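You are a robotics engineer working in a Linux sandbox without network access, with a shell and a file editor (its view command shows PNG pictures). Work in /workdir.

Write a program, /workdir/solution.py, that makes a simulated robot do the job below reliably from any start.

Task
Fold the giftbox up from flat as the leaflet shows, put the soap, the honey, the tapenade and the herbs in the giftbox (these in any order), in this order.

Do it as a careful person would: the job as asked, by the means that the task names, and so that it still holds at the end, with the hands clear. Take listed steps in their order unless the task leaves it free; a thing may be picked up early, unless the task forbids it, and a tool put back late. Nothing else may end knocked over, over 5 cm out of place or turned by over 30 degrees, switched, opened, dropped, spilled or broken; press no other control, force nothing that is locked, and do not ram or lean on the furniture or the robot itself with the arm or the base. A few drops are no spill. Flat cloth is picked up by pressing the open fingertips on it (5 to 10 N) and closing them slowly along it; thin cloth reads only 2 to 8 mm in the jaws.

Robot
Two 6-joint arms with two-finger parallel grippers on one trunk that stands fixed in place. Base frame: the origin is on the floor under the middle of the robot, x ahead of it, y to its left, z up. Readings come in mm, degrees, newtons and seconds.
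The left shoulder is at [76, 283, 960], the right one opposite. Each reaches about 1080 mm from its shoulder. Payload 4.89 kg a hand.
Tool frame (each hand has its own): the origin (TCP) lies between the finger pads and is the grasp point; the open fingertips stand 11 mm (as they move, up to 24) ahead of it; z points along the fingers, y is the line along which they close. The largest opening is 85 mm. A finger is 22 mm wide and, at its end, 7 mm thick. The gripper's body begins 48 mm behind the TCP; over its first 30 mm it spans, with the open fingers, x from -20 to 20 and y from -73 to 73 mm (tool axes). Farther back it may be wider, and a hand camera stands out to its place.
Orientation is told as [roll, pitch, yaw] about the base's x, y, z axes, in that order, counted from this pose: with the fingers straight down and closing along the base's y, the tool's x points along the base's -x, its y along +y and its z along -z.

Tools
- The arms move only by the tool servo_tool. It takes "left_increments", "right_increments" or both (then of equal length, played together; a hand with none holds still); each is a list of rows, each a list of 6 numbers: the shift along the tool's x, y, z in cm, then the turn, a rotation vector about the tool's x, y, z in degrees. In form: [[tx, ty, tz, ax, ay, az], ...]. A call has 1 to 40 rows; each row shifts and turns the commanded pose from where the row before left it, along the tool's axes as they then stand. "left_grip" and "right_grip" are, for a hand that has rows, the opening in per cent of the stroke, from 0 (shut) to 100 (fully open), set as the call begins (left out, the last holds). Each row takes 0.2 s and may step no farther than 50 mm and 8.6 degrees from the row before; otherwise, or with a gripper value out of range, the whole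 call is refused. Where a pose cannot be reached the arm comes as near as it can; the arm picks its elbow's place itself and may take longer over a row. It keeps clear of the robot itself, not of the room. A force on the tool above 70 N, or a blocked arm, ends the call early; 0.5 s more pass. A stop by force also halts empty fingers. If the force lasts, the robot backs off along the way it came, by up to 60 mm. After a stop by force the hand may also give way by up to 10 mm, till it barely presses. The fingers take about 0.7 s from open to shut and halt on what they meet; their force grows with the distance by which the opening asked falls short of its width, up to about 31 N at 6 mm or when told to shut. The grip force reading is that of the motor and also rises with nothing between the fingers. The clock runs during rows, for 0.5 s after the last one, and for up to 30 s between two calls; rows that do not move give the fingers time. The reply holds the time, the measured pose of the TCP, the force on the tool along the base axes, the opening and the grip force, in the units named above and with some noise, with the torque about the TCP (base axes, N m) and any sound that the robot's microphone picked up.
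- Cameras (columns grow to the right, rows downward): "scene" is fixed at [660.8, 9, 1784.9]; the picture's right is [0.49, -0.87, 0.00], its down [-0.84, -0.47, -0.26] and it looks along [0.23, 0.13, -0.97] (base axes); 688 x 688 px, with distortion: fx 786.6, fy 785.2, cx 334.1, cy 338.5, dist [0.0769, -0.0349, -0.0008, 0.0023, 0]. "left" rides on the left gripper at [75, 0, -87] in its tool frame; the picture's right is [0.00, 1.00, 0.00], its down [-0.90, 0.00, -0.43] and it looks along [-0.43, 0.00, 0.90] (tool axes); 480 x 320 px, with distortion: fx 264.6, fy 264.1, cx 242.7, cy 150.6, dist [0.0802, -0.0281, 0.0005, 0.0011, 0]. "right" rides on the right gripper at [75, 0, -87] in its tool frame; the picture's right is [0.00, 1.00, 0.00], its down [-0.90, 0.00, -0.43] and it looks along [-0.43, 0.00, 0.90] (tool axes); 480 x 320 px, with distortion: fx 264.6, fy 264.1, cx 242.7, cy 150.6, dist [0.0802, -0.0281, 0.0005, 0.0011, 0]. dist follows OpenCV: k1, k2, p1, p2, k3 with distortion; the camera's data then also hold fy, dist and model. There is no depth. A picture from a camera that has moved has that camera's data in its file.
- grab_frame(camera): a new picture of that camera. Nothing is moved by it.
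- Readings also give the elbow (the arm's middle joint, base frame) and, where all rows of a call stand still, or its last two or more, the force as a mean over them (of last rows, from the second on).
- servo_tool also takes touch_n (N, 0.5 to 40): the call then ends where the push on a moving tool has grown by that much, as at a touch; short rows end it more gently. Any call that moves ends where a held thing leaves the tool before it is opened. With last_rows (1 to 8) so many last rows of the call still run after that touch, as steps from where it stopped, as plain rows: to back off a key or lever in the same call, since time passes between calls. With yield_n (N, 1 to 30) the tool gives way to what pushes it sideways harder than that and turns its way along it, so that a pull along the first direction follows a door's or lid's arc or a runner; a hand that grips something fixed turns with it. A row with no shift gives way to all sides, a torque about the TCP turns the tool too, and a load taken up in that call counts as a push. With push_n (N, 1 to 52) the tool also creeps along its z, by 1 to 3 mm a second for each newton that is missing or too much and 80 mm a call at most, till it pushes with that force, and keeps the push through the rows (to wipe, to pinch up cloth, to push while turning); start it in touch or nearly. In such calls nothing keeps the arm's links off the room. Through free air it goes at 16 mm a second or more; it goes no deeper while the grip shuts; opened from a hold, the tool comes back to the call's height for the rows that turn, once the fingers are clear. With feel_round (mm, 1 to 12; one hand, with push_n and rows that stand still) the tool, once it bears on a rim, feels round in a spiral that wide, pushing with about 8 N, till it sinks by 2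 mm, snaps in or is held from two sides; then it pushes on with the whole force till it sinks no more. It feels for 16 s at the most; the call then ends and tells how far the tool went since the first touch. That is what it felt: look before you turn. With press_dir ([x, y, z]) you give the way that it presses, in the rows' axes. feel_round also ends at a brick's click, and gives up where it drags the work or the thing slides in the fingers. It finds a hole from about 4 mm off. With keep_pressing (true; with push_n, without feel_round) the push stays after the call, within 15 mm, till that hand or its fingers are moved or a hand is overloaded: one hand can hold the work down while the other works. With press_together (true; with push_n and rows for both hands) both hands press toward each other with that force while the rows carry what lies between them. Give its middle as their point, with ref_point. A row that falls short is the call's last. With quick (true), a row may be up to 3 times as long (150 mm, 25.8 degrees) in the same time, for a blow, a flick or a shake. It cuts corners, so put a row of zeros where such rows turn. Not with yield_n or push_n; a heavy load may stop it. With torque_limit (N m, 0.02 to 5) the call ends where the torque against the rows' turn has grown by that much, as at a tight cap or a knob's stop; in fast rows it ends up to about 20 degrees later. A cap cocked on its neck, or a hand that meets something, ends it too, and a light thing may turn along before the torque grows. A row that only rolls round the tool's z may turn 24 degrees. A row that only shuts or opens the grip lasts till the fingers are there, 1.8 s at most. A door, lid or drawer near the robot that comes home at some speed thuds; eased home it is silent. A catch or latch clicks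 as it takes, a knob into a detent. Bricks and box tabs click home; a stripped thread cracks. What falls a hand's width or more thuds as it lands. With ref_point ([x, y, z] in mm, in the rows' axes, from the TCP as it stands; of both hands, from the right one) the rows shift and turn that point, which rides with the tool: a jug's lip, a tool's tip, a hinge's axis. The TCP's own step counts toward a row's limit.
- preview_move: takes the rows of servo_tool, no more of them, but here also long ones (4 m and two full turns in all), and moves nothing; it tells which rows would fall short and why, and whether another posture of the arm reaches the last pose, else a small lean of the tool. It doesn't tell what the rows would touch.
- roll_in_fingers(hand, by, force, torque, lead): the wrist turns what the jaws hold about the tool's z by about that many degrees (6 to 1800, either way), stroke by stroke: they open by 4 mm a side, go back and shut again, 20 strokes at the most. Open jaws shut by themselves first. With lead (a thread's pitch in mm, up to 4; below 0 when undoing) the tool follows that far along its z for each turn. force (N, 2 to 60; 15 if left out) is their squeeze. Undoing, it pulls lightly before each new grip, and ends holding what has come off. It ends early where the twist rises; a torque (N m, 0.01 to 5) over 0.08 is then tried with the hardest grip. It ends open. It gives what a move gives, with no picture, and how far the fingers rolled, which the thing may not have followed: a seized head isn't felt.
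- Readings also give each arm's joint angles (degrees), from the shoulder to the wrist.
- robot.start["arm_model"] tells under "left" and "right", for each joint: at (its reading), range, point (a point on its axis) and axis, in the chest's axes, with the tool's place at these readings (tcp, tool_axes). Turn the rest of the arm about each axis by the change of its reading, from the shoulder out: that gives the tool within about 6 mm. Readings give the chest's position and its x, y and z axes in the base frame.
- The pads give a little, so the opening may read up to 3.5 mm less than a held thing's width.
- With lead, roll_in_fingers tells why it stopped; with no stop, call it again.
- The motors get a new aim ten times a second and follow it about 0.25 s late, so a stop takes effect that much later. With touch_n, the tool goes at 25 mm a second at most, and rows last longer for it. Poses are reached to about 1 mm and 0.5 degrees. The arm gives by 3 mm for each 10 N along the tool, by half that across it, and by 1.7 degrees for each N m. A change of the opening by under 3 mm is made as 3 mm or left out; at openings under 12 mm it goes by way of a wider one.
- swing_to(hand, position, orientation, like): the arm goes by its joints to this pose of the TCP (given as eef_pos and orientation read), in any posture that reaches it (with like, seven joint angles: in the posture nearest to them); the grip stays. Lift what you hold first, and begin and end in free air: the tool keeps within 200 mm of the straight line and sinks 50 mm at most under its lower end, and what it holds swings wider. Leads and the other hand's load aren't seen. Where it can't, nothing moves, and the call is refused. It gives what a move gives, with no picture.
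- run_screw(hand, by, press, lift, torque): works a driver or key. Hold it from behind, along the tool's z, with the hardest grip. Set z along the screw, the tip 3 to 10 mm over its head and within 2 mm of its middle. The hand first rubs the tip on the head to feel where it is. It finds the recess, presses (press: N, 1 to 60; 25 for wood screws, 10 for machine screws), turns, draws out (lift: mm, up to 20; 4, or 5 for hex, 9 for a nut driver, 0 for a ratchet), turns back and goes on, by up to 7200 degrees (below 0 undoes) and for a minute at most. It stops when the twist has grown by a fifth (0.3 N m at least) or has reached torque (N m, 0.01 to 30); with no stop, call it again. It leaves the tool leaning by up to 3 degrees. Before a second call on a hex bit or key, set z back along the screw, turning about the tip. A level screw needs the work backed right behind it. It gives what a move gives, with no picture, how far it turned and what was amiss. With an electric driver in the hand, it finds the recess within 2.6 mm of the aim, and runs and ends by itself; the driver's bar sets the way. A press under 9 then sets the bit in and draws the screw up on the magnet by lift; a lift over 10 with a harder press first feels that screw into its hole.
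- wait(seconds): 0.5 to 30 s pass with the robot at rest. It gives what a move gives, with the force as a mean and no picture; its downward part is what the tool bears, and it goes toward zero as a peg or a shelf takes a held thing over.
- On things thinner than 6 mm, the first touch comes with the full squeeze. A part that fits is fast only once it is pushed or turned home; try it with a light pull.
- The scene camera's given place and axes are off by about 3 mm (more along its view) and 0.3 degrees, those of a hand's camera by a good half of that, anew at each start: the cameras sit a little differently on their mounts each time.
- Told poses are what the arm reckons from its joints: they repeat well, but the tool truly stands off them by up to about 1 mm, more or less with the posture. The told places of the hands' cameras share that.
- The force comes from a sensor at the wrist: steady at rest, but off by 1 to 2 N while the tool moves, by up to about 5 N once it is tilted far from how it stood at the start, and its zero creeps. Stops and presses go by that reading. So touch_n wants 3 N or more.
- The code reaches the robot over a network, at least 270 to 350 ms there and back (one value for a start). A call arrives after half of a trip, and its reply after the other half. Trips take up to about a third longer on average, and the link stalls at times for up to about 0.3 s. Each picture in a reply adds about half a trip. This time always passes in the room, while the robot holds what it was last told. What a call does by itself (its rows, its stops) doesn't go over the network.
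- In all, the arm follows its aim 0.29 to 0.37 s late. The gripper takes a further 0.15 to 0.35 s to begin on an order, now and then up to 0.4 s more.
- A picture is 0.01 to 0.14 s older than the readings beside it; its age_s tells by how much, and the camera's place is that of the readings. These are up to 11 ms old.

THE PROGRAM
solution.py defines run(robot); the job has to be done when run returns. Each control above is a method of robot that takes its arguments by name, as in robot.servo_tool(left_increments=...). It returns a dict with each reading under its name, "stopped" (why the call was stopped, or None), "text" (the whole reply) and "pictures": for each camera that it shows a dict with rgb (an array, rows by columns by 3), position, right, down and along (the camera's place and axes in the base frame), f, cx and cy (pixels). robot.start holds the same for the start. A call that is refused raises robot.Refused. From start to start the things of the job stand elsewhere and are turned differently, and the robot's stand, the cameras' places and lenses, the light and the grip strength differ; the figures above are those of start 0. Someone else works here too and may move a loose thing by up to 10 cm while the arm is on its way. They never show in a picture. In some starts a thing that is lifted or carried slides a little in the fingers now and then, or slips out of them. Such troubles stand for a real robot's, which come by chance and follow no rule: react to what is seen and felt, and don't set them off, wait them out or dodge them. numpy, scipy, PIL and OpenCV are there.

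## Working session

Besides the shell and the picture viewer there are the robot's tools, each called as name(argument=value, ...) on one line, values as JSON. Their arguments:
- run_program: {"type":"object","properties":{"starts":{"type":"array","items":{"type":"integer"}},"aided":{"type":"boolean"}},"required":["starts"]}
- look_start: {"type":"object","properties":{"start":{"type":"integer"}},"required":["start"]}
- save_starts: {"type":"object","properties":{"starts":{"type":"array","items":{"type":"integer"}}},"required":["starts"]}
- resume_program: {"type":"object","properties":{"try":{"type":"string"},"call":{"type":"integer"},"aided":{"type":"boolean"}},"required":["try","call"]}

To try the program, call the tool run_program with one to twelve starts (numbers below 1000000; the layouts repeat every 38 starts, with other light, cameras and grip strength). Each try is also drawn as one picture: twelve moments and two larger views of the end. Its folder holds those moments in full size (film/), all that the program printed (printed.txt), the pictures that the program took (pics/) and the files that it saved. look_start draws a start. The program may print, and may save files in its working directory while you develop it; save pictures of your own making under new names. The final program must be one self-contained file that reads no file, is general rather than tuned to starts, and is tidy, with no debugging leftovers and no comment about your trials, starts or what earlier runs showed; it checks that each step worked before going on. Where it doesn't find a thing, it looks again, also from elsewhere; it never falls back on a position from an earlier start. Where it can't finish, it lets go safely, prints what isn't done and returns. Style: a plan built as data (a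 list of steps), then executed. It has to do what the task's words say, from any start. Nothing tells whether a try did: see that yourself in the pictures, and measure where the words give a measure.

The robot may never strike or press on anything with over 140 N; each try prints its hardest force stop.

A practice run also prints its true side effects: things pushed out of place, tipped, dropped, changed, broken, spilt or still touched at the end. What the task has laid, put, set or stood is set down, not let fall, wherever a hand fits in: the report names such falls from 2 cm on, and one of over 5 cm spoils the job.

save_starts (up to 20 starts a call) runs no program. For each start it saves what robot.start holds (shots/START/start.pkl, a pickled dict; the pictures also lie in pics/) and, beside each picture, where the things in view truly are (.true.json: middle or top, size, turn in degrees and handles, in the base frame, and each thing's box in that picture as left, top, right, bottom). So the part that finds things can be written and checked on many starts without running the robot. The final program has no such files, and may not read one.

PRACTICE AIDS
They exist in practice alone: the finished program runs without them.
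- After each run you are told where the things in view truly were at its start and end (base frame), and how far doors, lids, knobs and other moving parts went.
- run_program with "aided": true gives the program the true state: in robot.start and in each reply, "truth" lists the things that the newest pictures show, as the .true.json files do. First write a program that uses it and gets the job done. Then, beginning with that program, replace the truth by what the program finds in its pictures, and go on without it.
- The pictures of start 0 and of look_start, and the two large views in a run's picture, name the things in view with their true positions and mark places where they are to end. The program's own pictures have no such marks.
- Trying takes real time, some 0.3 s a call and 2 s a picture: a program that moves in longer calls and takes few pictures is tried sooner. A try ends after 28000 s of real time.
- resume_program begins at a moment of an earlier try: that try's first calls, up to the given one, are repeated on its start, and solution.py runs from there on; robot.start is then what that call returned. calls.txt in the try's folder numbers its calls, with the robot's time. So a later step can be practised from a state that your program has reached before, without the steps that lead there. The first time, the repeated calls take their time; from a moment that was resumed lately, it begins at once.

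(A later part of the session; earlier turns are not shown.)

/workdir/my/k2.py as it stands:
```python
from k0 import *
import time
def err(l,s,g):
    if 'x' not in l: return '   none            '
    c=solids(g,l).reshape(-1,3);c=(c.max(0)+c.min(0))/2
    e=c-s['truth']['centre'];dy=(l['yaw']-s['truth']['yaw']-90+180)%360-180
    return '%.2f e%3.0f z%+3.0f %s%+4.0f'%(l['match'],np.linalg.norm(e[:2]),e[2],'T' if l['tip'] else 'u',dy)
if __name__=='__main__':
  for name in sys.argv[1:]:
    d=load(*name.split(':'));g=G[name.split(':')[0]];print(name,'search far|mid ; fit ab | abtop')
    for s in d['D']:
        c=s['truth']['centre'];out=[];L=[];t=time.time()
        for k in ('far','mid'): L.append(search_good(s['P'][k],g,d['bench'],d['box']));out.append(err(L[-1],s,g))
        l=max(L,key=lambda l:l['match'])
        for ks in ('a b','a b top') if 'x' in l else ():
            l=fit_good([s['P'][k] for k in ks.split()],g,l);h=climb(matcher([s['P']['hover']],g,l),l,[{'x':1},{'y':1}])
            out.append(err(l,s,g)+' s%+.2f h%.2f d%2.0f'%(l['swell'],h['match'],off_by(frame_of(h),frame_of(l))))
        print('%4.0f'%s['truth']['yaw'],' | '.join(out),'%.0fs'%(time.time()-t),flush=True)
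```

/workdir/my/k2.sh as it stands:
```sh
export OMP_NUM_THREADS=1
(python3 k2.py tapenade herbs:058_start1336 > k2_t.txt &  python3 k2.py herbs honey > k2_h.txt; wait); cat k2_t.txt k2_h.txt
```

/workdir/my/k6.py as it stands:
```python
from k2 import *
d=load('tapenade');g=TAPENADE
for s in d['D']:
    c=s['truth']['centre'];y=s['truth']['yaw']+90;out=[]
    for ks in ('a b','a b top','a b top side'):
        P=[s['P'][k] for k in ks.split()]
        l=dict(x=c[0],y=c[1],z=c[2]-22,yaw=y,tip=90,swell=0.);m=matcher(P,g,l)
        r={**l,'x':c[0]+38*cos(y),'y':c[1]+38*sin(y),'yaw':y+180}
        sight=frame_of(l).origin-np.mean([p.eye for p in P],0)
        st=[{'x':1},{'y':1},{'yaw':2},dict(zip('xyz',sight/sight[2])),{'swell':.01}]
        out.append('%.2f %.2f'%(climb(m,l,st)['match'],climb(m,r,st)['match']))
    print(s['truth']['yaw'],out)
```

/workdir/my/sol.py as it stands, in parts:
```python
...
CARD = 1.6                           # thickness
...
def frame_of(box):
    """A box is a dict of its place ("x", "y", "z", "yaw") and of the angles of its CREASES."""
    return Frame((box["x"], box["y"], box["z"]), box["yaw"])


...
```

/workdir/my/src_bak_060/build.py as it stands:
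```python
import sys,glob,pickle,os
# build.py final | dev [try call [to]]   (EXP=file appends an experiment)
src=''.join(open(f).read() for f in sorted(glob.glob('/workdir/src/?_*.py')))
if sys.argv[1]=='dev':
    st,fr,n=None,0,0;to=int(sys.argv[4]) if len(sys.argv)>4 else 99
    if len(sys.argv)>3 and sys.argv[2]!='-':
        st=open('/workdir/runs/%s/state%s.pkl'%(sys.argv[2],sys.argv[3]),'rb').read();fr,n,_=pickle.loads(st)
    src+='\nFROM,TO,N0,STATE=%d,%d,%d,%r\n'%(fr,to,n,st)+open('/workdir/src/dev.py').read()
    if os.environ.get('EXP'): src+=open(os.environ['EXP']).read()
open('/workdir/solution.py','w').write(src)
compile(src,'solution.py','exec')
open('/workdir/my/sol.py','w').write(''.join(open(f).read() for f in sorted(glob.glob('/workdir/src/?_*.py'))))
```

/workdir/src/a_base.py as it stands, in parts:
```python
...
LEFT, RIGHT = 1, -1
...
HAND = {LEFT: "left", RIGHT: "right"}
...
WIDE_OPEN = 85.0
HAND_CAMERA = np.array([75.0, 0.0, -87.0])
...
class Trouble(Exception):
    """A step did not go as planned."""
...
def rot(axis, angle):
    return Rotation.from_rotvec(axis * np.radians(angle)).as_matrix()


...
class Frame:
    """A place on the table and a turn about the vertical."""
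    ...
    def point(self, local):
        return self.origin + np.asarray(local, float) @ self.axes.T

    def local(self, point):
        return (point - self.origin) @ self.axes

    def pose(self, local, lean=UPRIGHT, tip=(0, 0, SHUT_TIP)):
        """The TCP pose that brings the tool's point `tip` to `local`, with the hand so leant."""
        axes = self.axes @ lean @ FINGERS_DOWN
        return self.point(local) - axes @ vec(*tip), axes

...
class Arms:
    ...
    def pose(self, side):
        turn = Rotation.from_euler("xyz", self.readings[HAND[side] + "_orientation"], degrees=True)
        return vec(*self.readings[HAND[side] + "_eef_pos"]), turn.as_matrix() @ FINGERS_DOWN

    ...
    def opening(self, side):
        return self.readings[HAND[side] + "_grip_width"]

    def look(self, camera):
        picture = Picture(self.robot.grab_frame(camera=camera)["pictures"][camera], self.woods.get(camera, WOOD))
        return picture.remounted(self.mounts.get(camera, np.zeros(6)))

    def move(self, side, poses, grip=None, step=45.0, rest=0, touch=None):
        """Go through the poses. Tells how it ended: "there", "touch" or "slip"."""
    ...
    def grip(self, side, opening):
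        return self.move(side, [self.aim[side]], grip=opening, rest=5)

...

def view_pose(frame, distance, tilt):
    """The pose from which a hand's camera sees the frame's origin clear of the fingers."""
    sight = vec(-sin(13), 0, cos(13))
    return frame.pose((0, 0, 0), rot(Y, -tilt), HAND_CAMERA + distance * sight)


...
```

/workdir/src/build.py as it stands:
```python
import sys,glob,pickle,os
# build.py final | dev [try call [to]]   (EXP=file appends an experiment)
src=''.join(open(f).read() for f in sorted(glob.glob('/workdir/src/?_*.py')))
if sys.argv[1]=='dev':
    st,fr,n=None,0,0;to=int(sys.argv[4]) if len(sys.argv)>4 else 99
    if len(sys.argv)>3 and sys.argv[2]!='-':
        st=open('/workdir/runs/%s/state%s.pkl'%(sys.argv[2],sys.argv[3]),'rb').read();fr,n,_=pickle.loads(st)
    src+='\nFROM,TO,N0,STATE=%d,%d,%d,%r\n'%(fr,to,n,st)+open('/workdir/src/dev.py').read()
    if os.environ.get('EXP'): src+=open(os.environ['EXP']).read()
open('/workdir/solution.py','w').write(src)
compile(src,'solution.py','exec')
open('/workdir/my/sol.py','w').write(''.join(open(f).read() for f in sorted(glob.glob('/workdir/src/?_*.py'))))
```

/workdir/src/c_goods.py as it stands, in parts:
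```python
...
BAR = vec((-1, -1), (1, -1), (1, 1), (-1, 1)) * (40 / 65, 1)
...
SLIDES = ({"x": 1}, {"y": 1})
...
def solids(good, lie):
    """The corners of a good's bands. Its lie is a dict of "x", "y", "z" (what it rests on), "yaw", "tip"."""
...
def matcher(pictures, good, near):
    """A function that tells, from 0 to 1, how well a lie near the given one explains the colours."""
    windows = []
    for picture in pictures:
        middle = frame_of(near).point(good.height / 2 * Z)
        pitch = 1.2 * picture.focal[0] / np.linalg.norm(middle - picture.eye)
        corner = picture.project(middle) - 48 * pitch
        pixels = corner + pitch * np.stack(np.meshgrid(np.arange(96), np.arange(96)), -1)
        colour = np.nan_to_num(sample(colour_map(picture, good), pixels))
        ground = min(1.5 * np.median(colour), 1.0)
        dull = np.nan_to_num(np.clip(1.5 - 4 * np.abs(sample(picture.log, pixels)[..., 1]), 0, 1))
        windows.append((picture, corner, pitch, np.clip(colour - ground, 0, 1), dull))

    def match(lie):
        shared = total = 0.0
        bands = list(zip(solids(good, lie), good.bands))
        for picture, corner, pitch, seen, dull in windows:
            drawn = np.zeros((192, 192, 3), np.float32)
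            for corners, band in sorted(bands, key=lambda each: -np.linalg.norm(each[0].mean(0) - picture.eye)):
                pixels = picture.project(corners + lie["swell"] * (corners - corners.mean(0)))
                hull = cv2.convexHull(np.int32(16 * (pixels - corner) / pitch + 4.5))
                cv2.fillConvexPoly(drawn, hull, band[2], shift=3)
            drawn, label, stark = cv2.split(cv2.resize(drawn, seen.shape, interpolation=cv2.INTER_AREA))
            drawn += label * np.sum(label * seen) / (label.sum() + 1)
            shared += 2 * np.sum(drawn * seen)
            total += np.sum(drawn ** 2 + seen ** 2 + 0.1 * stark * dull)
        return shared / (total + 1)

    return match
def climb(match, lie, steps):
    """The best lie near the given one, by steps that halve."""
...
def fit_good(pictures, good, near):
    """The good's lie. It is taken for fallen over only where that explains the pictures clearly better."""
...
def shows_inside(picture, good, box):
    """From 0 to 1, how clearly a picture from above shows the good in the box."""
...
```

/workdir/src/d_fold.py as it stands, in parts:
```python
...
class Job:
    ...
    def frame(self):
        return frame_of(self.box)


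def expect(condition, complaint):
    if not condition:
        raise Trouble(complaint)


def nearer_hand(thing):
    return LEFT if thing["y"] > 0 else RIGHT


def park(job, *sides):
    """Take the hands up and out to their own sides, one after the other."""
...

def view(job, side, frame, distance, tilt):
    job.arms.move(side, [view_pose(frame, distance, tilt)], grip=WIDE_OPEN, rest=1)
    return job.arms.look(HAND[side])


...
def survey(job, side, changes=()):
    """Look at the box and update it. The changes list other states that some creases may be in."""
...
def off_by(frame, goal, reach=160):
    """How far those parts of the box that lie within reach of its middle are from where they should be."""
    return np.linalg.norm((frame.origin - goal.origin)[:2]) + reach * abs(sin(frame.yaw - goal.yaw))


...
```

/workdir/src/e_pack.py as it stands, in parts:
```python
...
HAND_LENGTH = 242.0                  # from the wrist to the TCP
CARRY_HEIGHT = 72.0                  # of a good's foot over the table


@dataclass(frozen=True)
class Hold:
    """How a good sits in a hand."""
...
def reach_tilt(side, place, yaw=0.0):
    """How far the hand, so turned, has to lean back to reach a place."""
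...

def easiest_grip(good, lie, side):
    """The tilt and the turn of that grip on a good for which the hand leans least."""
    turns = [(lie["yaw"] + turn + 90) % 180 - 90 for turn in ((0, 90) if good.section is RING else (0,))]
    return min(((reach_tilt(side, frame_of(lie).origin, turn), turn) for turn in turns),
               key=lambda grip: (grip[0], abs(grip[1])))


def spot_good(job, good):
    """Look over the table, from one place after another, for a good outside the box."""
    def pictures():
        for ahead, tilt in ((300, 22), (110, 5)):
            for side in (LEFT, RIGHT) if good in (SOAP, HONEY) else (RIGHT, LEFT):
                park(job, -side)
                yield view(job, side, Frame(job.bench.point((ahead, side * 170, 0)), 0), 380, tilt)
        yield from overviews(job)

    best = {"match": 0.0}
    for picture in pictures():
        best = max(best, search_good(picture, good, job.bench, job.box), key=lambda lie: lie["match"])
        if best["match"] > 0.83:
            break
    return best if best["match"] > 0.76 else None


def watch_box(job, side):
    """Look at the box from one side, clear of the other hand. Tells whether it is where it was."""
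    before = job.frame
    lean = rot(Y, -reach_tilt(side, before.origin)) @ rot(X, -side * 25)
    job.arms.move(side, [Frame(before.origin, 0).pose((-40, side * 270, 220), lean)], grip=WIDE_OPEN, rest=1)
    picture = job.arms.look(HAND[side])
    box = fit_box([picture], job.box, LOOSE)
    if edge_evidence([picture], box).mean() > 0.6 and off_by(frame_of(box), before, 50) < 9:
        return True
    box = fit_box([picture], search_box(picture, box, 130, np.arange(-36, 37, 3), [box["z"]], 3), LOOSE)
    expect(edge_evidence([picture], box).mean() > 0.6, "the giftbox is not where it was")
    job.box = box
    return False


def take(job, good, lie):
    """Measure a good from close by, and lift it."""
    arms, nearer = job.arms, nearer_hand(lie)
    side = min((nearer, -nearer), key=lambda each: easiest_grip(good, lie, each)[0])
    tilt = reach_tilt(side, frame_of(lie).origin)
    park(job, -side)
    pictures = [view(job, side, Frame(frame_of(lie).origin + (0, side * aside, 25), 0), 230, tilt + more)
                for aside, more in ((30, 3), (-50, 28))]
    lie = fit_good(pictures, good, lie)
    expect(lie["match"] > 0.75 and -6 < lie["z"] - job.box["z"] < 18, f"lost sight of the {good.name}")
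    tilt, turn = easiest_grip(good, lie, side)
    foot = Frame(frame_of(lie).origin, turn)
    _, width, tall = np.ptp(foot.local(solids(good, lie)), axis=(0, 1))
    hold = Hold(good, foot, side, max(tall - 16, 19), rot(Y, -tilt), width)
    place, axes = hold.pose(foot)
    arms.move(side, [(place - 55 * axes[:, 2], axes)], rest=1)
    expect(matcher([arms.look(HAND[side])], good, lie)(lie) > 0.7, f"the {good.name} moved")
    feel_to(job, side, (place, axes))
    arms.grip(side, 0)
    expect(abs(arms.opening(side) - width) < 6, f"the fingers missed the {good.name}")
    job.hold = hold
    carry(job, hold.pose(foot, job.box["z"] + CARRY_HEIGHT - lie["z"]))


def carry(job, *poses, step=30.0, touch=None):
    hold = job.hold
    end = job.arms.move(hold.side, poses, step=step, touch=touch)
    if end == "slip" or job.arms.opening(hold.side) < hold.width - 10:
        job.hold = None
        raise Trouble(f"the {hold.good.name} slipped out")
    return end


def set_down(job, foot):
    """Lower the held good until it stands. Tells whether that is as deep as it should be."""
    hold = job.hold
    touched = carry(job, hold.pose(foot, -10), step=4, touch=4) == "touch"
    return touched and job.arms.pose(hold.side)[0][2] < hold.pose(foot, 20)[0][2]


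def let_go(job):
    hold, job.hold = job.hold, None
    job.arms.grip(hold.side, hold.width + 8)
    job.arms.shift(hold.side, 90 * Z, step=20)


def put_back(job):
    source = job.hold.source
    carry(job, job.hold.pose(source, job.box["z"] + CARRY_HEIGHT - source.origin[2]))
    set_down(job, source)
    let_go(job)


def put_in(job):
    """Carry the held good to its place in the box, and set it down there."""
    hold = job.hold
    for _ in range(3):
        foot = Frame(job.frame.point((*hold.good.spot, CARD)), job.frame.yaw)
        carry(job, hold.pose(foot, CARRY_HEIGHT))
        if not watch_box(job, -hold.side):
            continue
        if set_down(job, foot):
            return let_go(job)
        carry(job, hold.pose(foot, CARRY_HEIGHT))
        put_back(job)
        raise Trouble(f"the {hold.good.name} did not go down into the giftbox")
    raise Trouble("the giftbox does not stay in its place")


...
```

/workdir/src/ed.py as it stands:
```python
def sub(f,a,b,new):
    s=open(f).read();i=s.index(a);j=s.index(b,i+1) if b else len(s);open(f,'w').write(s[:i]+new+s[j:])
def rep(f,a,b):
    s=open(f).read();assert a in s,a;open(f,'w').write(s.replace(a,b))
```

```bash
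cd /workdir/src && python3 - <<'EOF'
from ed import *
rep('c_goods.py','        return shared / (total + 1)\n','        return shared / (total + 1) - lie["swell"] ** 2\n')
rep('c_goods.py','''    """A function that tells, from 0 to 1, how well a lie near the given one explains the colours."""''',
'''    """A function that tells, from 0 to 1, how well a lie near the given one explains the colours.

    Blur makes a coloured patch look larger or smaller; the lie's "swell" allows for that.
    """''')
rep('a_base.py','def view_pose(frame, distance, tilt):','def view_pose(frame, distance, tilt, roll):')
rep('a_base.py','frame.pose((0, 0, 0), rot(Y, -tilt), HAND_CAMERA','frame.pose((0, 0, 0), rot(Y, -tilt) @ rot(Z, roll), HAND_CAMERA')
rep('d_fold.py','''def view(job, side, frame, distance, tilt):
    job.arms.move(side, [view_pose(frame, distance, tilt)]''','''def view(job, side, frame, distance, tilt, roll=0):
    job.arms.move(side, [view_pose(frame, distance, tilt, roll)]''')
f='e_pack.py'
rep(f,'''# of a good's foot over the table
''','''# of a good's foot over the table
SPARE_SPOTS = [(x, y) for x in (-32, 32) for y in (40, 0, -40)]   # in the box, if a good's own is taken
CLEAR_MATCH = 0.83                   # a good that matches the picture this well is surely there
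''')
sub(f,'def easiest_grip','def spot_good','''def grips_on(good, lie, side):
    """The tilts and turns with which a hand may grip a good, the handiest first."""
    offsets = (0,) if good.section is BAR else (0, 90) if lie["tip"] else (0, 40, -40)
    turns = [(lie["yaw"] + offset + 90) % 180 - 90 for offset in offsets]
    best, *others = sorted(((reach_tilt(side, frame_of(lie).origin, turn), turn) for turn in turns),
                           key=lambda grip: grip[0] + abs(grip[1]) / 10)
    return [best, *(grip for grip in others if grip[0] < 42)]


''')
sub(f,'''    """Look over the table, from one''','    def pictures','''    """Look over the table, from one place after another. Tells the good's likeliest lie outside the box."""
''')
sub(f,'''        if best["match"] > 0.83:''','def watch_box','''        if best["match"] > CLEAR_MATCH:
            break
    return best


''')
sub(f,'def take','def carry','''def measure(job, good, lie, side):
    """See from close by how a good lies. A fallen one may hide its lid, so it is also seen from above."""
    middle = frame_of(lie).point(25 * Z)
    tilt = reach_tilt(side, middle)
    pictures = [view(job, side, Frame(middle + side * aside * Y, 0), 230, tilt + more)
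                for aside, more in ((30, 5), (-50, 28))]
    lie = fit_good(pictures, good, lie)
    if lie["tip"] or lie["match"] < CLEAR_MATCH:
        pictures.append(view(job, side, Frame(middle, 0), 250, 0.7 * tilt + 5, side * 130))
        lie = fit_good(pictures, good, lie)
    expect(lie["match"] > (0.6 if lie["tip"] else 0.75) and -8 < lie["z"] - job.box["z"] < 20,
           f"lost sight of the {good.name}")
    return lie


def take(job, good, lie):
    """Lift a good, by the first grip for which the fingers find room."""
    arms, nearer = job.arms, nearer_hand(lie)
    side = min((nearer, -nearer), key=lambda each: grips_on(good, lie, each)[0][0])
    park(job, -side)
    lie = measure(job, good, lie, side)
    for tilt, turn in grips_on(good, lie, side):
        foot = Frame(frame_of(lie).origin, turn)
        _, width, tall = np.ptp(foot.local(solids(good, lie)), axis=(0, 1))
        hold = Hold(good, foot, side, max(tall - 16, 19), rot(Y, -tilt), width)
        place, axes = hold.pose(foot)
        over = (place - 55 * axes[:, 2], axes)
        arms.move(side, [over], grip=WIDE_OPEN, rest=1)
        now = climb(matcher([arms.look(HAND[side])], good, lie), lie, SLIDES)
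        expect(now["match"] > 0.55 and off_by(frame_of(now), frame_of(lie)) < 9, f"the {good.name} moved")
        arms.grip(side, width + 24)
        if arms.move(side, [(place, axes)], step=5, touch=6) == "there":
            arms.grip(side, 0)
            expect(abs(arms.opening(side) - width) < 6, f"the fingers missed the {good.name}")
            job.hold = hold
            carry(job, hold.pose(foot, job.box["z"] + CARRY_HEIGHT - lie["z"]))
            return
        arms.move(side, [over])
    raise Trouble(f"the fingers find no room beside the {good.name}")


''')
sub(f,'def put_in','','''def bring_over(job, spot):
    """Carry the held good over a spot in the box, and see that the box is still there."""
    for _ in range(3):
        foot = Frame(job.frame.point((*spot, CARD)), job.frame.yaw)
        carry(job, job.hold.pose(foot, CARRY_HEIGHT))
        if watch_box(job, -job.hold.side):
            return foot
    raise Trouble("the giftbox does not stay in its place")


def put_in(job):
    """Set the held good down in the box, at the first spot where it reaches the bottom."""
    hold = job.hold
    for spot in (hold.good.spot, *SPARE_SPOTS):
        foot = bring_over(job, spot)
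        if set_down(job, foot):
            let_go(job)
            return
        carry(job, hold.pose(foot, CARRY_HEIGHT))
    put_back(job)
    raise Trouble(f"the {hold.good.name} did not go down into the giftbox")


def is_inside(job, good, side):
    park(job, -side)
    survey(job, side)
    lean = reach_tilt(side, job.frame.origin + 100 * X)
    pictures = (view(job, side, job.frame, 300, lean + tilt) for tilt in (-10, 2))
    return any(shows_inside(picture, good, job.box) > 0.33 for picture in pictures)


def pack(job, good):
    """Put a good in the box. One that is not clearly seen outside may be in it already."""
    if not job.hold:
        lie = spot_good(job, good)
        if lie["match"] < CLEAR_MATCH and is_inside(job, good, LEFT):
            return
        expect(lie["match"] > 0.35, f"the {good.name} cannot be found")
        take(job, good, lie)
    side = job.hold.side
    put_in(job)
    expect(is_inside(job, good, side), f"the {good.name} cannot be seen in the giftbox")


''')
EOF
python3 build.py final; python3 ../my/i4.py; cd ../my; bash k2.sh | cut -c1-150; grep -h INSIDE ../runs/04[234]*/log.txt | awk '{for(i=2;i<=5;i++) if($i>0.1&&$i<0.7) print i-2,$i}' | sort | uniq -c | awk '{printf "%s:%s ",$2,$3}'
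```

```text
unused def run
unused def __init__
unused def __init__
unused def __init__
unused def __init__
undefined set()
1337 lines; longest 117
0.0 -2000.0 -2000.0 -2120.0
{'match': 0.0} 0.0 0.0 None
tapenade search far|mid ; fit ab | abtop
 180    none             | 0.83 e  3 z +9 T  +2 | 0.90 e  1 z -2 T  +0 s-0.04 h0.92 d 0 | 0.89 e  1 z -1 T  +0 s-0.04 h0.93 d 0 2s
-144 0.50 e  3 z +1 T  +9 | 0.45 e  4 z +1 T +22 | 0.67 e  3 z -0 T  +4 s+0.00 h0.88 d 0 | 0.72 e  3 z -1 T  +2 s+0.01 h0.88 d 0 2s
-108 0.65 e  3 z +1 T  +4 | 0.57 e  3 z +1 T  +1 | 0.59 e  1 z -2 T  +1 s-0.02 h0.78 d 1 | 0.67 e  0 z -1 T  +1 s-0.04 h0.78 d 1 2s
 -72 0.77 e  2 z +1 T  -3 | 0.68 e  2 z +1 T  -6 | 0.83 e  1 z -0 T  -3 s-0.03 h0.77 d 0 | 0.83 e  1 z -1 T  -2 s-0.02 h0.78 d 0 2s
 -36 0.80 e  2 z +1 T  +5 | 0.77 e  3 z +1 T  +4 | 0.88 e  1 z -1 T  -2 s-0.07 h0.91 d 1 | 0.89 e  1 z +1 T  -2 s-0.07 h0.89 d 1 2s
   0 0.79 e  3 z +1 T  -7 | 0.76 e  2 z +1 T  -6 | 0.85 e  3 z +1 T  -7 s-0.05 h0.85 d 0 | 0.85 e  2 z +2 T  -5 s-0.07 h0.85 d 1 1s
  36 0.87 e  2 z +1 T -10 | 0.87 e  4 z +1 T -14 | 0.92 e  2 z -2 T  -6 s-0.06 h0.89 d 2 | 0.91 e  1 z -1 T  -1 s-0.08 h0.90 d 2 2s
  72 0.87 e  5 z +1 T -22 | 0.88 e  5 z +1 T -22 | 0.92 e  3 z -2 T  -7 s-0.07 h0.95 d 0 | 0.91 e  2 z -1 T  +0 s-0.08 h0.95 d 0 2s
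 108 0.89 e  3 z +1 T +10 | 0.89 e  4 z +1 T +12 | 0.97 e  1 z -1 T  -1 s-0.08 h0.97 d 0 | 0.94 e  1 z -0 T  +0 s-0.08 h0.97 d 1 2s
 144 0.73 e  5 z +1 T +13 | 0.73 e  8 z +1 T +15 | 0.83 e  6 z -1 T +12 s-0.17 h0.81 d 5 | 0.76 e 37 z +1 T+178 s-0.11 h0.74 d 2 2s
-180 0.77 e  2 z +1 T  -1 | 0.68 e  3 z +1 T  +7 | 0.87 e  1 z +1 T  +3 s-0.10 h0.85 d 1 | 0.84 e  2 z -1 T  +2 s-0.04 h0.89 d 1 2s
herbs:058_start1336 search far|mid ; fit ab | abtop
 180    none             | 0.92 e  3 z +8 T  +2 | 0.93 e  4 z +2 T-180 s-0.07 h0.92 d 1 | 0.93 e  4 z +2 T-180 s-0.06 h0.92 d 1 2s
-176 0.94 e  5 z +0 T-180 | 0.94 e  0 z +0 T  -4 | 0.91 e  0 z +0 T  +0 s-0.02 h0.91 d 0 | 0.92 e  5 z +0 T+179 s-0.02 h0.92 d 1 3s
-136 0.78 e  3 z +0 T  +0 | 0.74 e  3 z +0 T  +0 | 0.77 e  1 z -1 T  +2 s-0.01 h0.69 d 0 | 0.83 e  0 z -1 T  +1 s-0.00 h0.69 d 1 2s
herbs search far|mid ; fit ab | abtop
 180    none             | 0.92 e  3 z +8 T  +2 | 0.92 e  1 z +1 T  +0 s-0.07 h0.91 d 0 | 0.92 e  1 z +1 T  +1 s-0.06 h0.90 d 1 3s
-144 0.85 e  1 z +0 T  +6 | 0.81 e  2 z +0 T  +3 | 0.84 e  1 z -1 T  +4 s-0.03 h0.87 d 3 | 0.87 e  1 z -1 T  +2 s-0.00 h0.86 d 3 3s
-107 0.86 e  3 z +1 T  +3 | 0.85 e  3 z +1 T  +4 | 0.88 e  0 z -1 T  +2 s-0.01 h0.88 d 0 | 0.86 e  0 z -1 T  +1 s-0.01 h0.88 d 0 3s
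-109 0.83 e  3 z +0 T  +5 | 0.83 e  3 z +0 T  +1 | 0.85 e  1 z -2 T  +3 s-0.02 h0.87 d 1 | 0.85 e  0 z -2 T  +2 s-0.02 h0.87 d 1 2s
 -98 0.86 e  2 z +0 T  +3 | 0.85 e  3 z +0 T  +2 | 0.87 e  0 z -2 T  +1 s+0.00 h0.89 d 1 | 0.86 e  0 z -2 T  +1 s-0.01 h0.90 d 1 2s
 -98 0.86 e 34 z +0 T-151 | 0.87 e 32 z +0 T-117 | 0.77 e  5 z -6 u  +8 s-0.08 h0.81 d 1 | 0.82 e  2 z -1 T  +4 s-0.07 h0.89 d 3 3s
 -73 0.91 e  2 z +0 T  +2 | 0.90 e  3 z +0 T  -1 | 0.89 e  1 z +0 T  +1 s-0.05 h0.90 d 0 | 0.88 e  1 z -0 T  +1 s-0.06 h0.90 d 0 3s
 -36 0.79 e 15 z +7 u -54 | 0.78 e 18 z +7 u -54 | 0.75 e  7 z -9 u -54 s+0.07 h0.65 d 6 | 0.85 e  1 z -0 T  +2 s-0.02 h0.75 d 1 3s
   1 0.85 e  9 z +0 T +12 | 0.86 e  7 z +0 T  +8 | 0.80 e  2 z -0 T  -3 s-0.04 h0.80 d 1 | 0.85 e  1 z +0 T  -1 s-0.04 h0.80 d 1 2s
  36 0.87 e  1 z +0 T  +2 | 0.85 e  2 z +0 T  +2 | 0.88 e  3 z -2 T  +2 s-0.04 h0.80 d 4 | 0.89 e  0 z -1 T  -2 s-0.03 h0.81 d 0 3s
  72 0.90 e  1 z +0 T  +1 | 0.91 e  2 z +0 T  +4 | 0.93 e  1 z -0 T  +2 s-0.03 h0.96 d 0 | 0.91 e  1 z -1 T  +2 s-0.03 h0.96 d 1 3s
honey search far|mid ; fit ab | abtop
   1 0.68 e129 z +9 T+175 | 0.81 e  2 z +9 T  -3 | 0.78 e  1 z -1 T  -4 s+0.02 h0.76 d 0 | 0.73 e  2 z -1 T  -3 s+0.03 h0.76 d 1 3s
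 -36 0.91 e  1 z +1 T  -4 | 0.92 e  0 z +1 T  -2 | 0.91 e  0 z +2 T  -2 s+0.00 h0.86 d 2 | 0.89 e  1 z +1 T  -2 s+0.02 h0.85 d 2 3s
 -70 0.91 e  1 z +1 T  -2 | 0.91 e  1 z +1 T  -2 | 0.92 e  2 z +1 T  -1 s+0.01 h0.91 d 0 | 0.89 e  2 z +1 T  -1 s+0.01 h0.91 d 0 3s
-107 0.90 e  2 z +1 T  -2 | 0.91 e  2 z +1 T  -5 | 0.91 e  2 z -0 T  +0 s+0.01 h0.93 d 1 | 0.88 e  2 z -1 T  -2 s+0.01 h0.92 d 1 3s
-142 0.87 e  1 z +1 T  +0 | 0.87 e  1 z +1 T  +1 | 0.87 e  1 z -0 T  +1 s-0.01 h0.87 d 1 | 0.85 e  1 z -0 T  +0 s-0.01 h0.87 d 1 3s
-179 0.90 e  2 z +1 T  -1 | 0.90 e  2 z +1 T  -2 | 0.90 e  1 z -1 T  +2 s-0.01 h0.88 d 1 | 0.88 e  0 z -1 T  +1 s-0.03 h0.88 d 1 3s
 146 0.93 e  0 z +1 T  +2 | 0.94 e  2 z +1 T  +4 | 0.93 e  1 z -1 T  +2 s-0.02 h0.97 d 2 | 0.90 e  1 z -1 T  +1 s-0.02 h0.97 d 1 3s
 110 0.93 e  0 z +1 T  +2 | 0.93 e  1 z +1 T  +5 | 0.93 e  0 z -0 T  +2 s-0.01 h0.92 d 1 | 0.90 e  0 z -0 T  +0 s-0.01 h0.92 d 0 3s
  74 0.89 e  0 z +1 T  -3 | 0.90 e  0 z +1 T  -1 | 0.91 e  1 z -1 T  -2 s-0.01 h0.92 d 0 | 0.88 e  1 z -1 T  -1 s-0.01 h0.92 d 0 3s
  37 0.87 e  0 z +1 T  -5 | 0.88 e  0 z +1 T  -4 | 0.92 e  0 z -0 T  -5 s-0.02 h0.86 d 0 | 0.88 e  1 z -1 T  -3 s-0.02 h0.87 d 1 3s
   1 0.85 e  1 z +1 T  -4 | 0.86 e  1 z +1 T  -5 | 0.86 e  1 z +1 T  -3 s+0.01 h0.84 d 1 | 0.86 e  2 z -1 T  -3 s+0.01 h0.85 d 0 3s
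1:0.16 1:0.27 Exception ignored in: <_io.FileIO name='/workdir/shots/3/pics/000_scene.true.json' mode='rb' closefd=True>
Traceback (most recent call last):
  File "/workdir/my/util.py", line 5, in load
    for t in json.load(open(f'/workdir/shots/{s}/pics/000_{c}.true.json'))['things']: T[t['name']]=t
ResourceWarning: unclosed file <_io.TextIOWrapper name='/workdir/shots/3/pics/000_scene.true.json' mode='r' encoding='UTF-8'>
Exception ignored in: <_io.FileIO name='/workdir/shots/3/pics/000_left.true.json' mode='rb' closefd=True>
Traceback (most recent call last):
  File "/workdir/my/util.py", line 5, in load
    for t in json.load(open(f'/workdir/shots/{s}/pics/000_{c}.true.json'))['things']: T[t['name']]=t
ResourceWarning: unclosed file <_io.TextIOWrapper name='/workdir/shots/3/pics/000_left.true.json' mode='r' encoding='UTF-8'>
Exception ignored in: <_io.FileIO name='/workdir/shots/3/pics/000_right.true.json' mode='rb' closefd=True>
Traceback (most recent call last):
  File "/workdir/my/util.py", line 5, in load
    for t in json.load(open(f'/workdir/shots/{s}/pics/000_{c}.true.json'))['things']: T[t['name']]=t
ResourceWarning: unclosed file <_io.TextIOWrapper name='/workdir/shots/3/pics/000_right.true.json' mode='r' encoding='UTF-8'>
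Exception ignored in: <_io.FileIO name='/workdir/shots/3/start.pkl' mode='rb' closefd=True>
Traceback (most recent call last):
  File "/workdir/my/util.py", line 6, in load
    return pickle.load(open(f'/workdir/shots/{s}/start.pkl','rb')),T
ResourceWarning: unclosed file <_io.BufferedReader name='/workdir/shots/3/start.pkl'>
```

```bash
cd /workdir/my; cat exp_drop.py; echo -------; cat exp_lay.py; ls ../runs/049*/state*.pkl
```

```text
RNG=np.random.default_rng(SEED:=__SEED__);DROPS={}
TRIES=9
_take=take
def take(job,good,lie):
    _take(job,good,lie)
    if DROPS.setdefault(good.name,0)<(0 if good is SOAP else 3):
        DROPS[good.name]+=1;h=job.hold;p,ax=job.arms.aim[h.side]
        tilt=reach_tilt(h.side,p)
        if lie['tip']: R=rot(Z,RNG.choice([-1,1])*RNG.uniform(20,40))
        else: R=[rot(X,RNG.choice([-1,1])*RNG.uniform(40,55)),rot(Z,RNG.uniform(-30,30))@rot(Y,-min(50,80-tilt))][RNG.integers(2)]
        job.arms.move(h.side,[(p+(0,0,-40 if lie["tip"] else 0),R@ax)],rest=1)
        job.arms.grip(h.side,85);job.hold=None
        raise Trouble('TEST DROP')
-------

DROPS={};HOME={}
TRIES=14
_take=take
def take(job,good,lie):
    _take(job,good,lie)
    if good is not SOAP and DROPS.setdefault(good.name,0)<8:
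        DROPS[good.name]+=1;h=job.hold;p,ax=job.arms.aim[h.side];home=HOME.setdefault(good.name,h.source.origin+(0,30 if good is TAPENADE else -30,0))
        if lie['tip']:
            foot=Frame(home,min(h.source.yaw+(40 if h.side==RIGHT else -40),62));foot=Frame(home,max(foot.yaw,-62))
            try: carry(job,h.pose(foot,40))
            except Trouble:
                if not job.hold: raise
            job.arms.shift(h.side,-50*Z,step=4,touch=4);let_go(job)
        else:
            job.arms.move(h.side,[(vec(*home[:2],p[2]),rot(X,-h.side*66)@ax)],rest=1)
            job.arms.grip(h.side,85);job.hold=None
        raise Trouble('TEST DROP')
../runs/049_start1179/state0.pkl
../runs/049_start1179/state102.pkl
../runs/049_start1179/state120.pkl
../runs/049_start1179/state139.pkl
../runs/049_start1179/state155.pkl
../runs/049_start1179/state172.pkl
../runs/049_start1179/state201.pkl
../runs/049_start1179/state206.pkl
../runs/049_start1179/state238.pkl
../runs/049_start1179/state241.pkl
../runs/049_start1179/state252.pkl
../runs/049_start1179/state277.pkl
../runs/049_start1179/state301.pkl
../runs/049_start1179/state326.pkl
../runs/049_start1179/state43.pkl
../runs/049_start1179/state5.pkl
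../runs/049_start1179/state51.pkl
../runs/049_start1179/state60.pkl
../runs/049_start1179/state76.pkl
../runs/049_start1179/state86.pkl
../runs/049_start1179/state9.pkl
../runs/049_start1336/state0.pkl
../runs/049_start1336/state106.pkl
../runs/049_start1336/state125.pkl
../runs/049_start1336/state141.pkl
../runs/049_start1336/state158.pkl
../runs/049_start1336/state182.pkl
../runs/049_start1336/state185.pkl
../runs/049_start1336/state210.pkl
../runs/049_start1336/state213.pkl
../runs/049_start1336/state224.pkl
../runs/049_start1336/state249.pkl
../runs/049_start1336/state273.pkl
../runs/049_start1336/state29.pkl
../runs/049_start1336/state298.pkl
../runs/049_start1336/state37.pkl
../runs/049_start1336/state46.pkl
../runs/049_start1336/state5.pkl
../runs/049_start1336/state62.pkl
../runs/049_start1336/state72.pkl
../runs/049_start1336/state88.pkl
../runs/049_start1336/state9.pkl
```

```bash
cd /workdir/src && python3 - <<'EOF'
from ed import *
rep('c_goods.py','total += np.sum(drawn ** 2 + seen ** 2 + 0.1 * stark * dull)','total += np.sum(drawn ** 2 + seen ** 2) + 0.3 * max(np.sum(stark * (dull - 0.25)), 0)')
EOF
python3 build.py final; cd ../my; python3 k2.py tapenade; python3 k6.py
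```

```text
tapenade search far|mid ; fit ab | abtop
 180    none             | 0.87 e  3 z +9 T  +2 | 0.93 e  1 z -1 T  +0 s-0.06 h0.95 d 0 | 0.93 e  1 z -1 T  +0 s-0.04 h0.95 d 0 2s
-144 0.57 e  3 z +1 T +12 | 0.51 e  5 z +1 T +24 | 0.75 e  3 z -0 T  +4 s+0.01 h0.92 d 0 | 0.78 e  2 z -1 T  +2 s+0.03 h0.92 d 0 2s
-108 0.72 e  3 z +1 T  +5 | 0.64 e  4 z +1 T +10 | 0.65 e  2 z -1 T  +5 s+0.00 h0.83 d 0 | 0.71 e  1 z -3 T  +2 s+0.01 h0.83 d 1 2s
 -72 0.84 e  2 z +1 T  -1 | 0.76 e  2 z +1 T  -6 | 0.89 e  1 z -2 T  -4 s-0.04 h0.85 d 1 | 0.88 e  1 z -1 T  -2 s-0.03 h0.85 d 0 2s
 -36 0.87 e  2 z +1 T  +5 | 0.84 e  2 z +1 T  +5 | 0.92 e  1 z -2 T  -2 s-0.05 h0.94 d 2 | 0.93 e  1 z -0 T  -2 s-0.07 h0.93 d 1 2s
   0 0.84 e  3 z +1 T  -7 | 0.80 e  3 z +1 T  -9 | 0.89 e  3 z +1 T  -7 s-0.04 h0.89 d 1 | 0.88 e  2 z +1 T  -6 s-0.06 h0.90 d 1 2s
  36 0.90 e  2 z +1 T -10 | 0.89 e  4 z +1 T -14 | 0.93 e  2 z -2 T  -6 s-0.07 h0.90 d 2 | 0.92 e  1 z -1 T  -1 s-0.09 h0.91 d 2 2s
  72 0.88 e  1 z +1 T  -9 | 0.87 e  5 z +1 T -22 | 0.93 e  3 z -2 T  -3 s-0.07 h0.97 d 0 | 0.92 e  1 z -1 T  -1 s-0.08 h0.97 d 0 2s
 108 0.91 e  2 z +1 T +10 | 0.90 e  3 z +1 T +12 | 0.97 e  1 z -1 T  -1 s-0.09 h0.97 d 0 | 0.95 e  1 z +0 T  +0 s-0.08 h0.98 d 1 2s
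 144 0.76 e  4 z +1 T +10 | 0.77 e  6 z +1 T +14 | 0.86 e  6 z -1 T +12 s-0.12 h0.84 d 4 | 0.79 e  5 z +2 T  +8 s-0.10 h0.87 d 0 2s
-180 0.83 e  3 z +1 T  +1 | 0.76 e  3 z +1 T  +2 | 0.90 e  2 z -0 T  +4 s-0.03 h0.91 d 1 | 0.88 e  2 z -0 T  +3 s-0.01 h0.92 d 1 2s
180.0 ['0.93 0.63', '0.93 0.59', '0.92 0.56']
-144.0 ['0.72 0.28', '0.78 0.35', '0.77 0.35']
-108.0 ['0.64 0.26', '0.71 0.25', '0.74 0.31']
-72.0 ['0.88 0.31', '0.88 0.37', '0.89 0.43']
-36.0 ['0.93 0.53', '0.94 0.49', '0.94 0.52']
0.0 ['0.87 0.64', '0.89 0.60', '0.87 0.62']
36.0 ['0.93 0.52', '0.92 0.54', '0.89 0.57']
72.0 ['0.93 0.41', '0.92 0.43', '0.88 0.45']
108.0 ['0.97 0.48', '0.95 0.47', '0.94 0.48']
144.0 ['0.86 0.72', '0.78 0.67', '0.79 0.64']
-180.0 ['0.89 0.60', '0.87 0.57', '0.86 0.56']
```

```bash
cd /workdir/src && EXP=../my/exp_lay.py python3 build.py dev 049_start1336 224
```

```text
(no output)
```

resume_program(try="049_start1336", call=224, aided=true)

```text
start 1336: the program ran to its end; ended at 2308 s after 854 calls; force stops 0; side effects: none; picture: runs/060_start1336/film.png
truly, at the start (base frame, mm): giftbox middle [817.0, 30.0, 766.0], turned -80.0 degrees; soap middle [999.0, 174.0, 786.0], turned -73.0 degrees; giftbox inside top [821.0, 31.0, 767.0], turned -80.0 degrees; honey middle [995.0, 284.0, 796.0], turned -88.0 degrees; tapenade middle [986.0, -192.0, 796.0], turned -91.0 degrees; herbs middle [988.0, -82.0, 798.0], turned -91.0 degrees; giftbox left front ear middle [717.0, 129.0, 766.0], turned to 0.0 degrees (shut 90.0, open 0.0); giftbox left inner wall middle [789.0, 189.0, 766.0], turned to 0.0 degrees (shut 90.0, open 0.0); giftbox left wall top middle [793.0, 166.0, 766.0], turned to 0.0 degrees (shut 90.0, open 0.0); giftbox right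 front ear middle [757.0, -97.0, 766.0], turned to 0.0 degrees (shut 90.0, open 0.0); giftbox left outer wall middle [798.0, 142.0, 766.0], turned to 0.0 degrees (shut 90.0, open 0.0); giftbox front wall middle [735.0, 16.0, 766.0], turned to 0.0 degrees (shut 90.0, open 0.0); giftbox right inner wall middle [845.0, -128.0, 766.0], turned to 0.0 degrees (shut 90.0, open 0.0); giftbox right wall top middle [841.0, -105.0, 766.0], turned to 0.0 degrees (shut 90.0, open 0.0); giftbox right outer wall middle [837.0, -81.0, 766.0], turned to 0.0 degrees (shut 90.0, open 0.0); giftbox left back ear middle [878.0, 158.0, 766.0], turned to 0.0 degrees (shut 90.0, open 0.0)
truly, at the end (base frame, mm): giftbox middle [741.0, 50.0, 766.0], turned 89.0 degrees; soap middle [766.0, 79.0, 780.0], turned -92.0 degrees; giftbox inside top [737.0, 50.0, 767.0], turned 89.0 degrees; honey middle [765.0, 7.0, 790.0], turned 76.0 degrees; tapenade middle [711.0, 6.0, 788.0], turned 0.0 degrees; herbs middle [943.0, 83.0, 785.0], turned 35.0 degrees; giftbox left back ear middle [704.0, -38.0, 786.0], turned to 89.5 degrees (shut 90.0, open 0.0); giftbox left wall top middle [739.0, -39.0, 810.0], turned to 88.7 degrees (shut 90.0, open 0.0); giftbox right wall top middle [742.0, 138.0, 810.0], turned to 88.7 degrees (shut 90.0, open 0.0); giftbox left outer wall middle [739.0, -41.0, 788.0], turned to 89.4 degrees (shut 90.0, open 0.0); giftbox right outer wall middle [742.0, 141.0, 788.0], turned to 89.4 degrees (shut 90.0, open 0.0); giftbox left inner wall middle [739.0, -36.0, 788.0], turned to 90.3 degrees (shut 90.0, open 0.0); giftbox right inner wall middle [742.0, 136.0, 788.0], turned to 90.3 degrees (shut 90.0, open 0.0); giftbox back wall middle [680.0, 51.0, 788.0], turned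 to 90.1 degrees (shut 90.0, open 0.0)
truly, parts that move: giftbox left front ear turns from 90 (shut) to 0 (open) degrees: 0 at the start, 0 to 89.5 on the way, 89.5 at the end; giftbox left inner wall turns from 90 (shut) to 0 (open) degrees: 0 at the start, 0 to 90.3 on the way, 90.3 at the end; giftbox left wall top turns from 90 (shut) to 0 (open) degrees: 0 at the start, 0 to 88.7 on the way, 88.7 at the end; giftbox right front ear turns from 90 (shut) to 0 (open) degrees: 0 at the start, 0 to 89.5 on the way, 89.5 at the end; giftbox left outer wall turns from 90 (shut) to 0 (open) degrees: 0 at the start, 0 to 89.4 on the way, 89.4 at the end; giftbox front wall turns from 90 (shut) to 0 (open) degrees: 0 at the start, 0 to 89.4 on the way, 89.4 at the end; giftbox right inner wall turns from 90 (shut) to 0 (open) degrees: 0 at the start, 0 to 90.3 on the way, 90.3 at the end; giftbox right wall top turns from 90 (shut) to 0 (open) degrees: 0 at the start, 0 to 88.7 on the way, 88.7 at the end
```

```bash
cd /workdir; grep "FIT3\|FIT2.*tip 0\|TROUBLE\|TEXT" runs/060*/log.txt | grep -v "TEST DROP\|thud" | cut -c1-170 | uniq -c | head -70
```

```text
      1   FIT2 soap [998.1 173.3 774. ] yaw 18 tip 0 m 0.98 ERR [-0.9 -0.7  1. ] 17.0 0
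      1   FIT2 honey [995.1 283.3 774. ] yaw 0 tip 0 m 0.95 ERR [ 0.1 -0.7  1. ] 2.0 0
      1   FIT2 honey [986.7 239.4 773.5] yaw 0 tip 0 m 0.94 ERR [ 0.7 -0.6  0.5] 23.0 0
      1   FIT2 honey [995.1 231.3 773.5] yaw 0 tip 0 m 0.94 ERR [0.1 0.3 0.5] 27.0 0
      1   FIT2 honey [994.5 228.8 773.5] yaw 0 tip 0 m 0.93 ERR [ 0.5 -0.2  0.5] 50.0 0
      1   FIT2 honey [998.  231.7 773. ] yaw 0 tip 0 m 0.94 ERR [ 1.  -0.3 -0. ] 78.0 0
      1   FIT2 honey [994.  231.9 773. ] yaw 0 tip 0 m 0.95 ERR [ 1.  -0.1 -0. ] -83.0 0
      1   FIT2 honey [991.6 229.3 774. ] yaw 0 tip 0 m 0.97 ERR [-0.4 -0.7  1. ] -56.0 0
      1   FIT2 honey [994.7 232.3 774. ] yaw 0 tip 0 m 0.98 ERR [-0.3 -0.7  1. ] -41.0 0
      1   FIT2 honey [1000.4  232.4  772. ] yaw 0 tip 0 m 0.97 ERR [ 1.4 -0.6 -1. ] -14.0 0
      1   FIT2 tapenade [ 986.5 -192.3  772. ] yaw 0 tip 0 m 0.97 ERR [ 0.5 -0.3 -1. ] -1.0 0
      1   FIT3 tapenade [ 975.8 -180.1  776. ] yaw -113 tip 90 m 0.82 ERR [-2.2  2.9  8. ] 61.0 90
      1   FIT3 tapenade [ 989.3 -161.4  772. ] yaw -76 tip 90 m 0.88 ERR [1.3 0.6 3. ] -77.0 90
      1   FIT3 tapenade [ 986.  -163.7  772.5] yaw -32 tip 90 m 0.68 ERR [0.  0.3 2.5] -36.0 90
      1   TEXT 559 ['right hand out of reach, approached as far as the arm can: row 6 (row 6: joint 6 at its end (1 is at the shoulder); short by 4.0 mm and 9.0 degrees)']
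      1   TROUBLE Trouble('the right hand fell short of its aim')
      1   FIT3 tapenade [ 985.7 -165.6  774. ] yaw -30 tip 90 m 0.67 ERR [-0.3 -1.6  4. ] -36.0 90
      1   FIT3 tapenade [ 986.  -160.5  773. ] yaw 8 tip 90 m 0.83 ERR [-0.   0.5  4. ] 7.0 90
      1   FIT3 tapenade [ 985.6 -162.4  772.5] yaw 46 tip 90 m 0.92 ERR [ 0.6 -0.4  4.5] 47.0 90
      1   FIT3 tapenade [ 986.6 -163.2  773.5] yaw -298 tip 90 m 0.94 ERR [-0.4 -0.2  4.5] 63.0 90
      1   FIT3 tapenade [ 986.1 -163.8  775. ] yaw -262 tip 90 m 0.85 ERR [-1.9 -1.8  6. ] -78.0 90
      1   FIT3 tapenade [ 990.4 -161.8  770.5] yaw -224 tip 90 m 0.88 ERR [ 2.4 -1.8  1.5] -40.0 90
      1   FIT3 herbs [978.8  14.5 775. ] yaw -72 tip 90 m 0.87 ERR [-6.2  7.5 13. ] 31.0 109
      1   FIT3 herbs [987.  -58.5 773. ] yaw -239 tip 90 m 0.87 ERR [0.  0.5 2. ] -56.0 90
      1   TEXT 805 ['right hand out of reach, approached as far as the arm can: row 2 (row 2: joint 3 at its end (1 is at the shoulder); short by 9.0 mm and 0.0 degrees)']
      1   TROUBLE Trouble('the right hand fell short of its aim')
      1   FIT3 herbs [986.7  89.8 765. ] yaw -166 tip 90 m 0.88 ERR [0.7 3.8 8. ] 2.0 90
      1   FIT3 herbs [1002.8   84.9  765. ] yaw 166 tip 90 m 0.90 ERR [ 0.8 -1.1  8. ] -11.0 90
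      1   FIT3 herbs [978.6 -15.5 778. ] yaw -240 tip 90 m 0.93 ERR [-1.4 -1.5  8. ] -55.0 90
      1   TEXT 873 ['left hand out of reach, approached as far as the arm can: row 5 (row 5: joint 6 at its end (1 is at the shoulder); short by 4.0 mm and 7.0 degrees)']
      1   TROUBLE Trouble('the left hand fell short of its aim')
      1   FIT3 herbs [979.4 -15.4 778. ] yaw -240 tip 90 m 0.92 ERR [-0.6 -1.4  8. ] -55.0 90
      1   TEXT 889 ['left hand out of reach, approached as far as the arm can: row 5 (row 5: joint 6 at its end (1 is at the shoulder); short by 5.0 mm and 8.0 degrees)']
      1   TROUBLE Trouble('the left hand fell short of its aim')
      1   FIT3 herbs [978.1 -15.9 778.5] yaw -241 tip 90 m 0.92 ERR [-1.9 -1.9  8.5] -55.0 90
      1   TEXT 905 ['left hand out of reach, approached as far as the arm can: row 5 (row 5: joint 6 at its end (1 is at the shoulder); short by 5.0 mm and 9.0 degrees)']
      1   TROUBLE Trouble('the left hand fell short of its aim')
      1   FIT3 herbs [979.  -15.4 778. ] yaw -240 tip 90 m 0.92 ERR [-1.  -1.4  8. ] -55.0 90
      1   TEXT 921 ['left hand out of reach, approached as far as the arm can: row 5 (row 5: joint 6 at its end (1 is at the shoulder); short by 5.0 mm and 8.0 degrees)']
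      1   TROUBLE Trouble('the left hand fell short of its aim')
      1   FIT3 herbs [978.9 -15.8 777.5] yaw -242 tip 90 m 0.92 ERR [-1.1 -1.8  7.5] -55.0 90
      1   TEXT 937 ['left hand out of reach, approached as far as the arm can: row 5 (row 5: joint 6 at its end (1 is at the shoulder); short by 5.0 mm and 9.0 degrees)']
      1   TROUBLE Trouble('the left hand fell short of its aim')
      1   FIT3 herbs [978.5 -16.  778. ] yaw -242 tip 90 m 0.92 ERR [-1.5 -2.   8. ] -55.0 90
      1   TEXT 953 ['left hand out of reach, approached as far as the arm can: row 5 (row 5: joint 6 at its end (1 is at the shoulder); short by 5.0 mm and 9.0 degrees)']
      1   TROUBLE Trouble('the left hand fell short of its aim')
      1   FIT3 herbs [979.  -15.4 777. ] yaw -244 tip 90 m 0.86 ERR [-1.  -1.4  7. ] -55.0 90
      1   TEXT 977 ['right hand out of reach, approached as far as the arm can: row 5 (row 5: joint 3 at its end (1 is at the shoulder); short by 9.0 mm and 0.0 degrees)']
      1   FIT3 herbs [990.6  87.9 765.5] yaw -180 tip 90 m 0.89 ERR [ 1.6 -0.1  5.5] 0.0 90
      1   TEXT 1002 ['left hand out of reach, approached as far as the arm can: row 4 (row 4: joint 3 at its end (1 is at the shoulder); short by 9.0 mm and 0.0 degrees)']
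      1   TROUBLE Trouble('the left hand fell short of its aim')
      1   FIT3 herbs [1052.1   91.8  765. ] yaw -202 tip 90 m 0.88 ERR [2.1 0.8 4. ] -25.0 90
      1   FIT3 herbs [976.8   2.3 768. ] yaw 96 tip 90 m 0.64 ERR [0.8 2.3 7. ] -18.0 116
      1   TROUBLE Trouble('the herbs moved')
```

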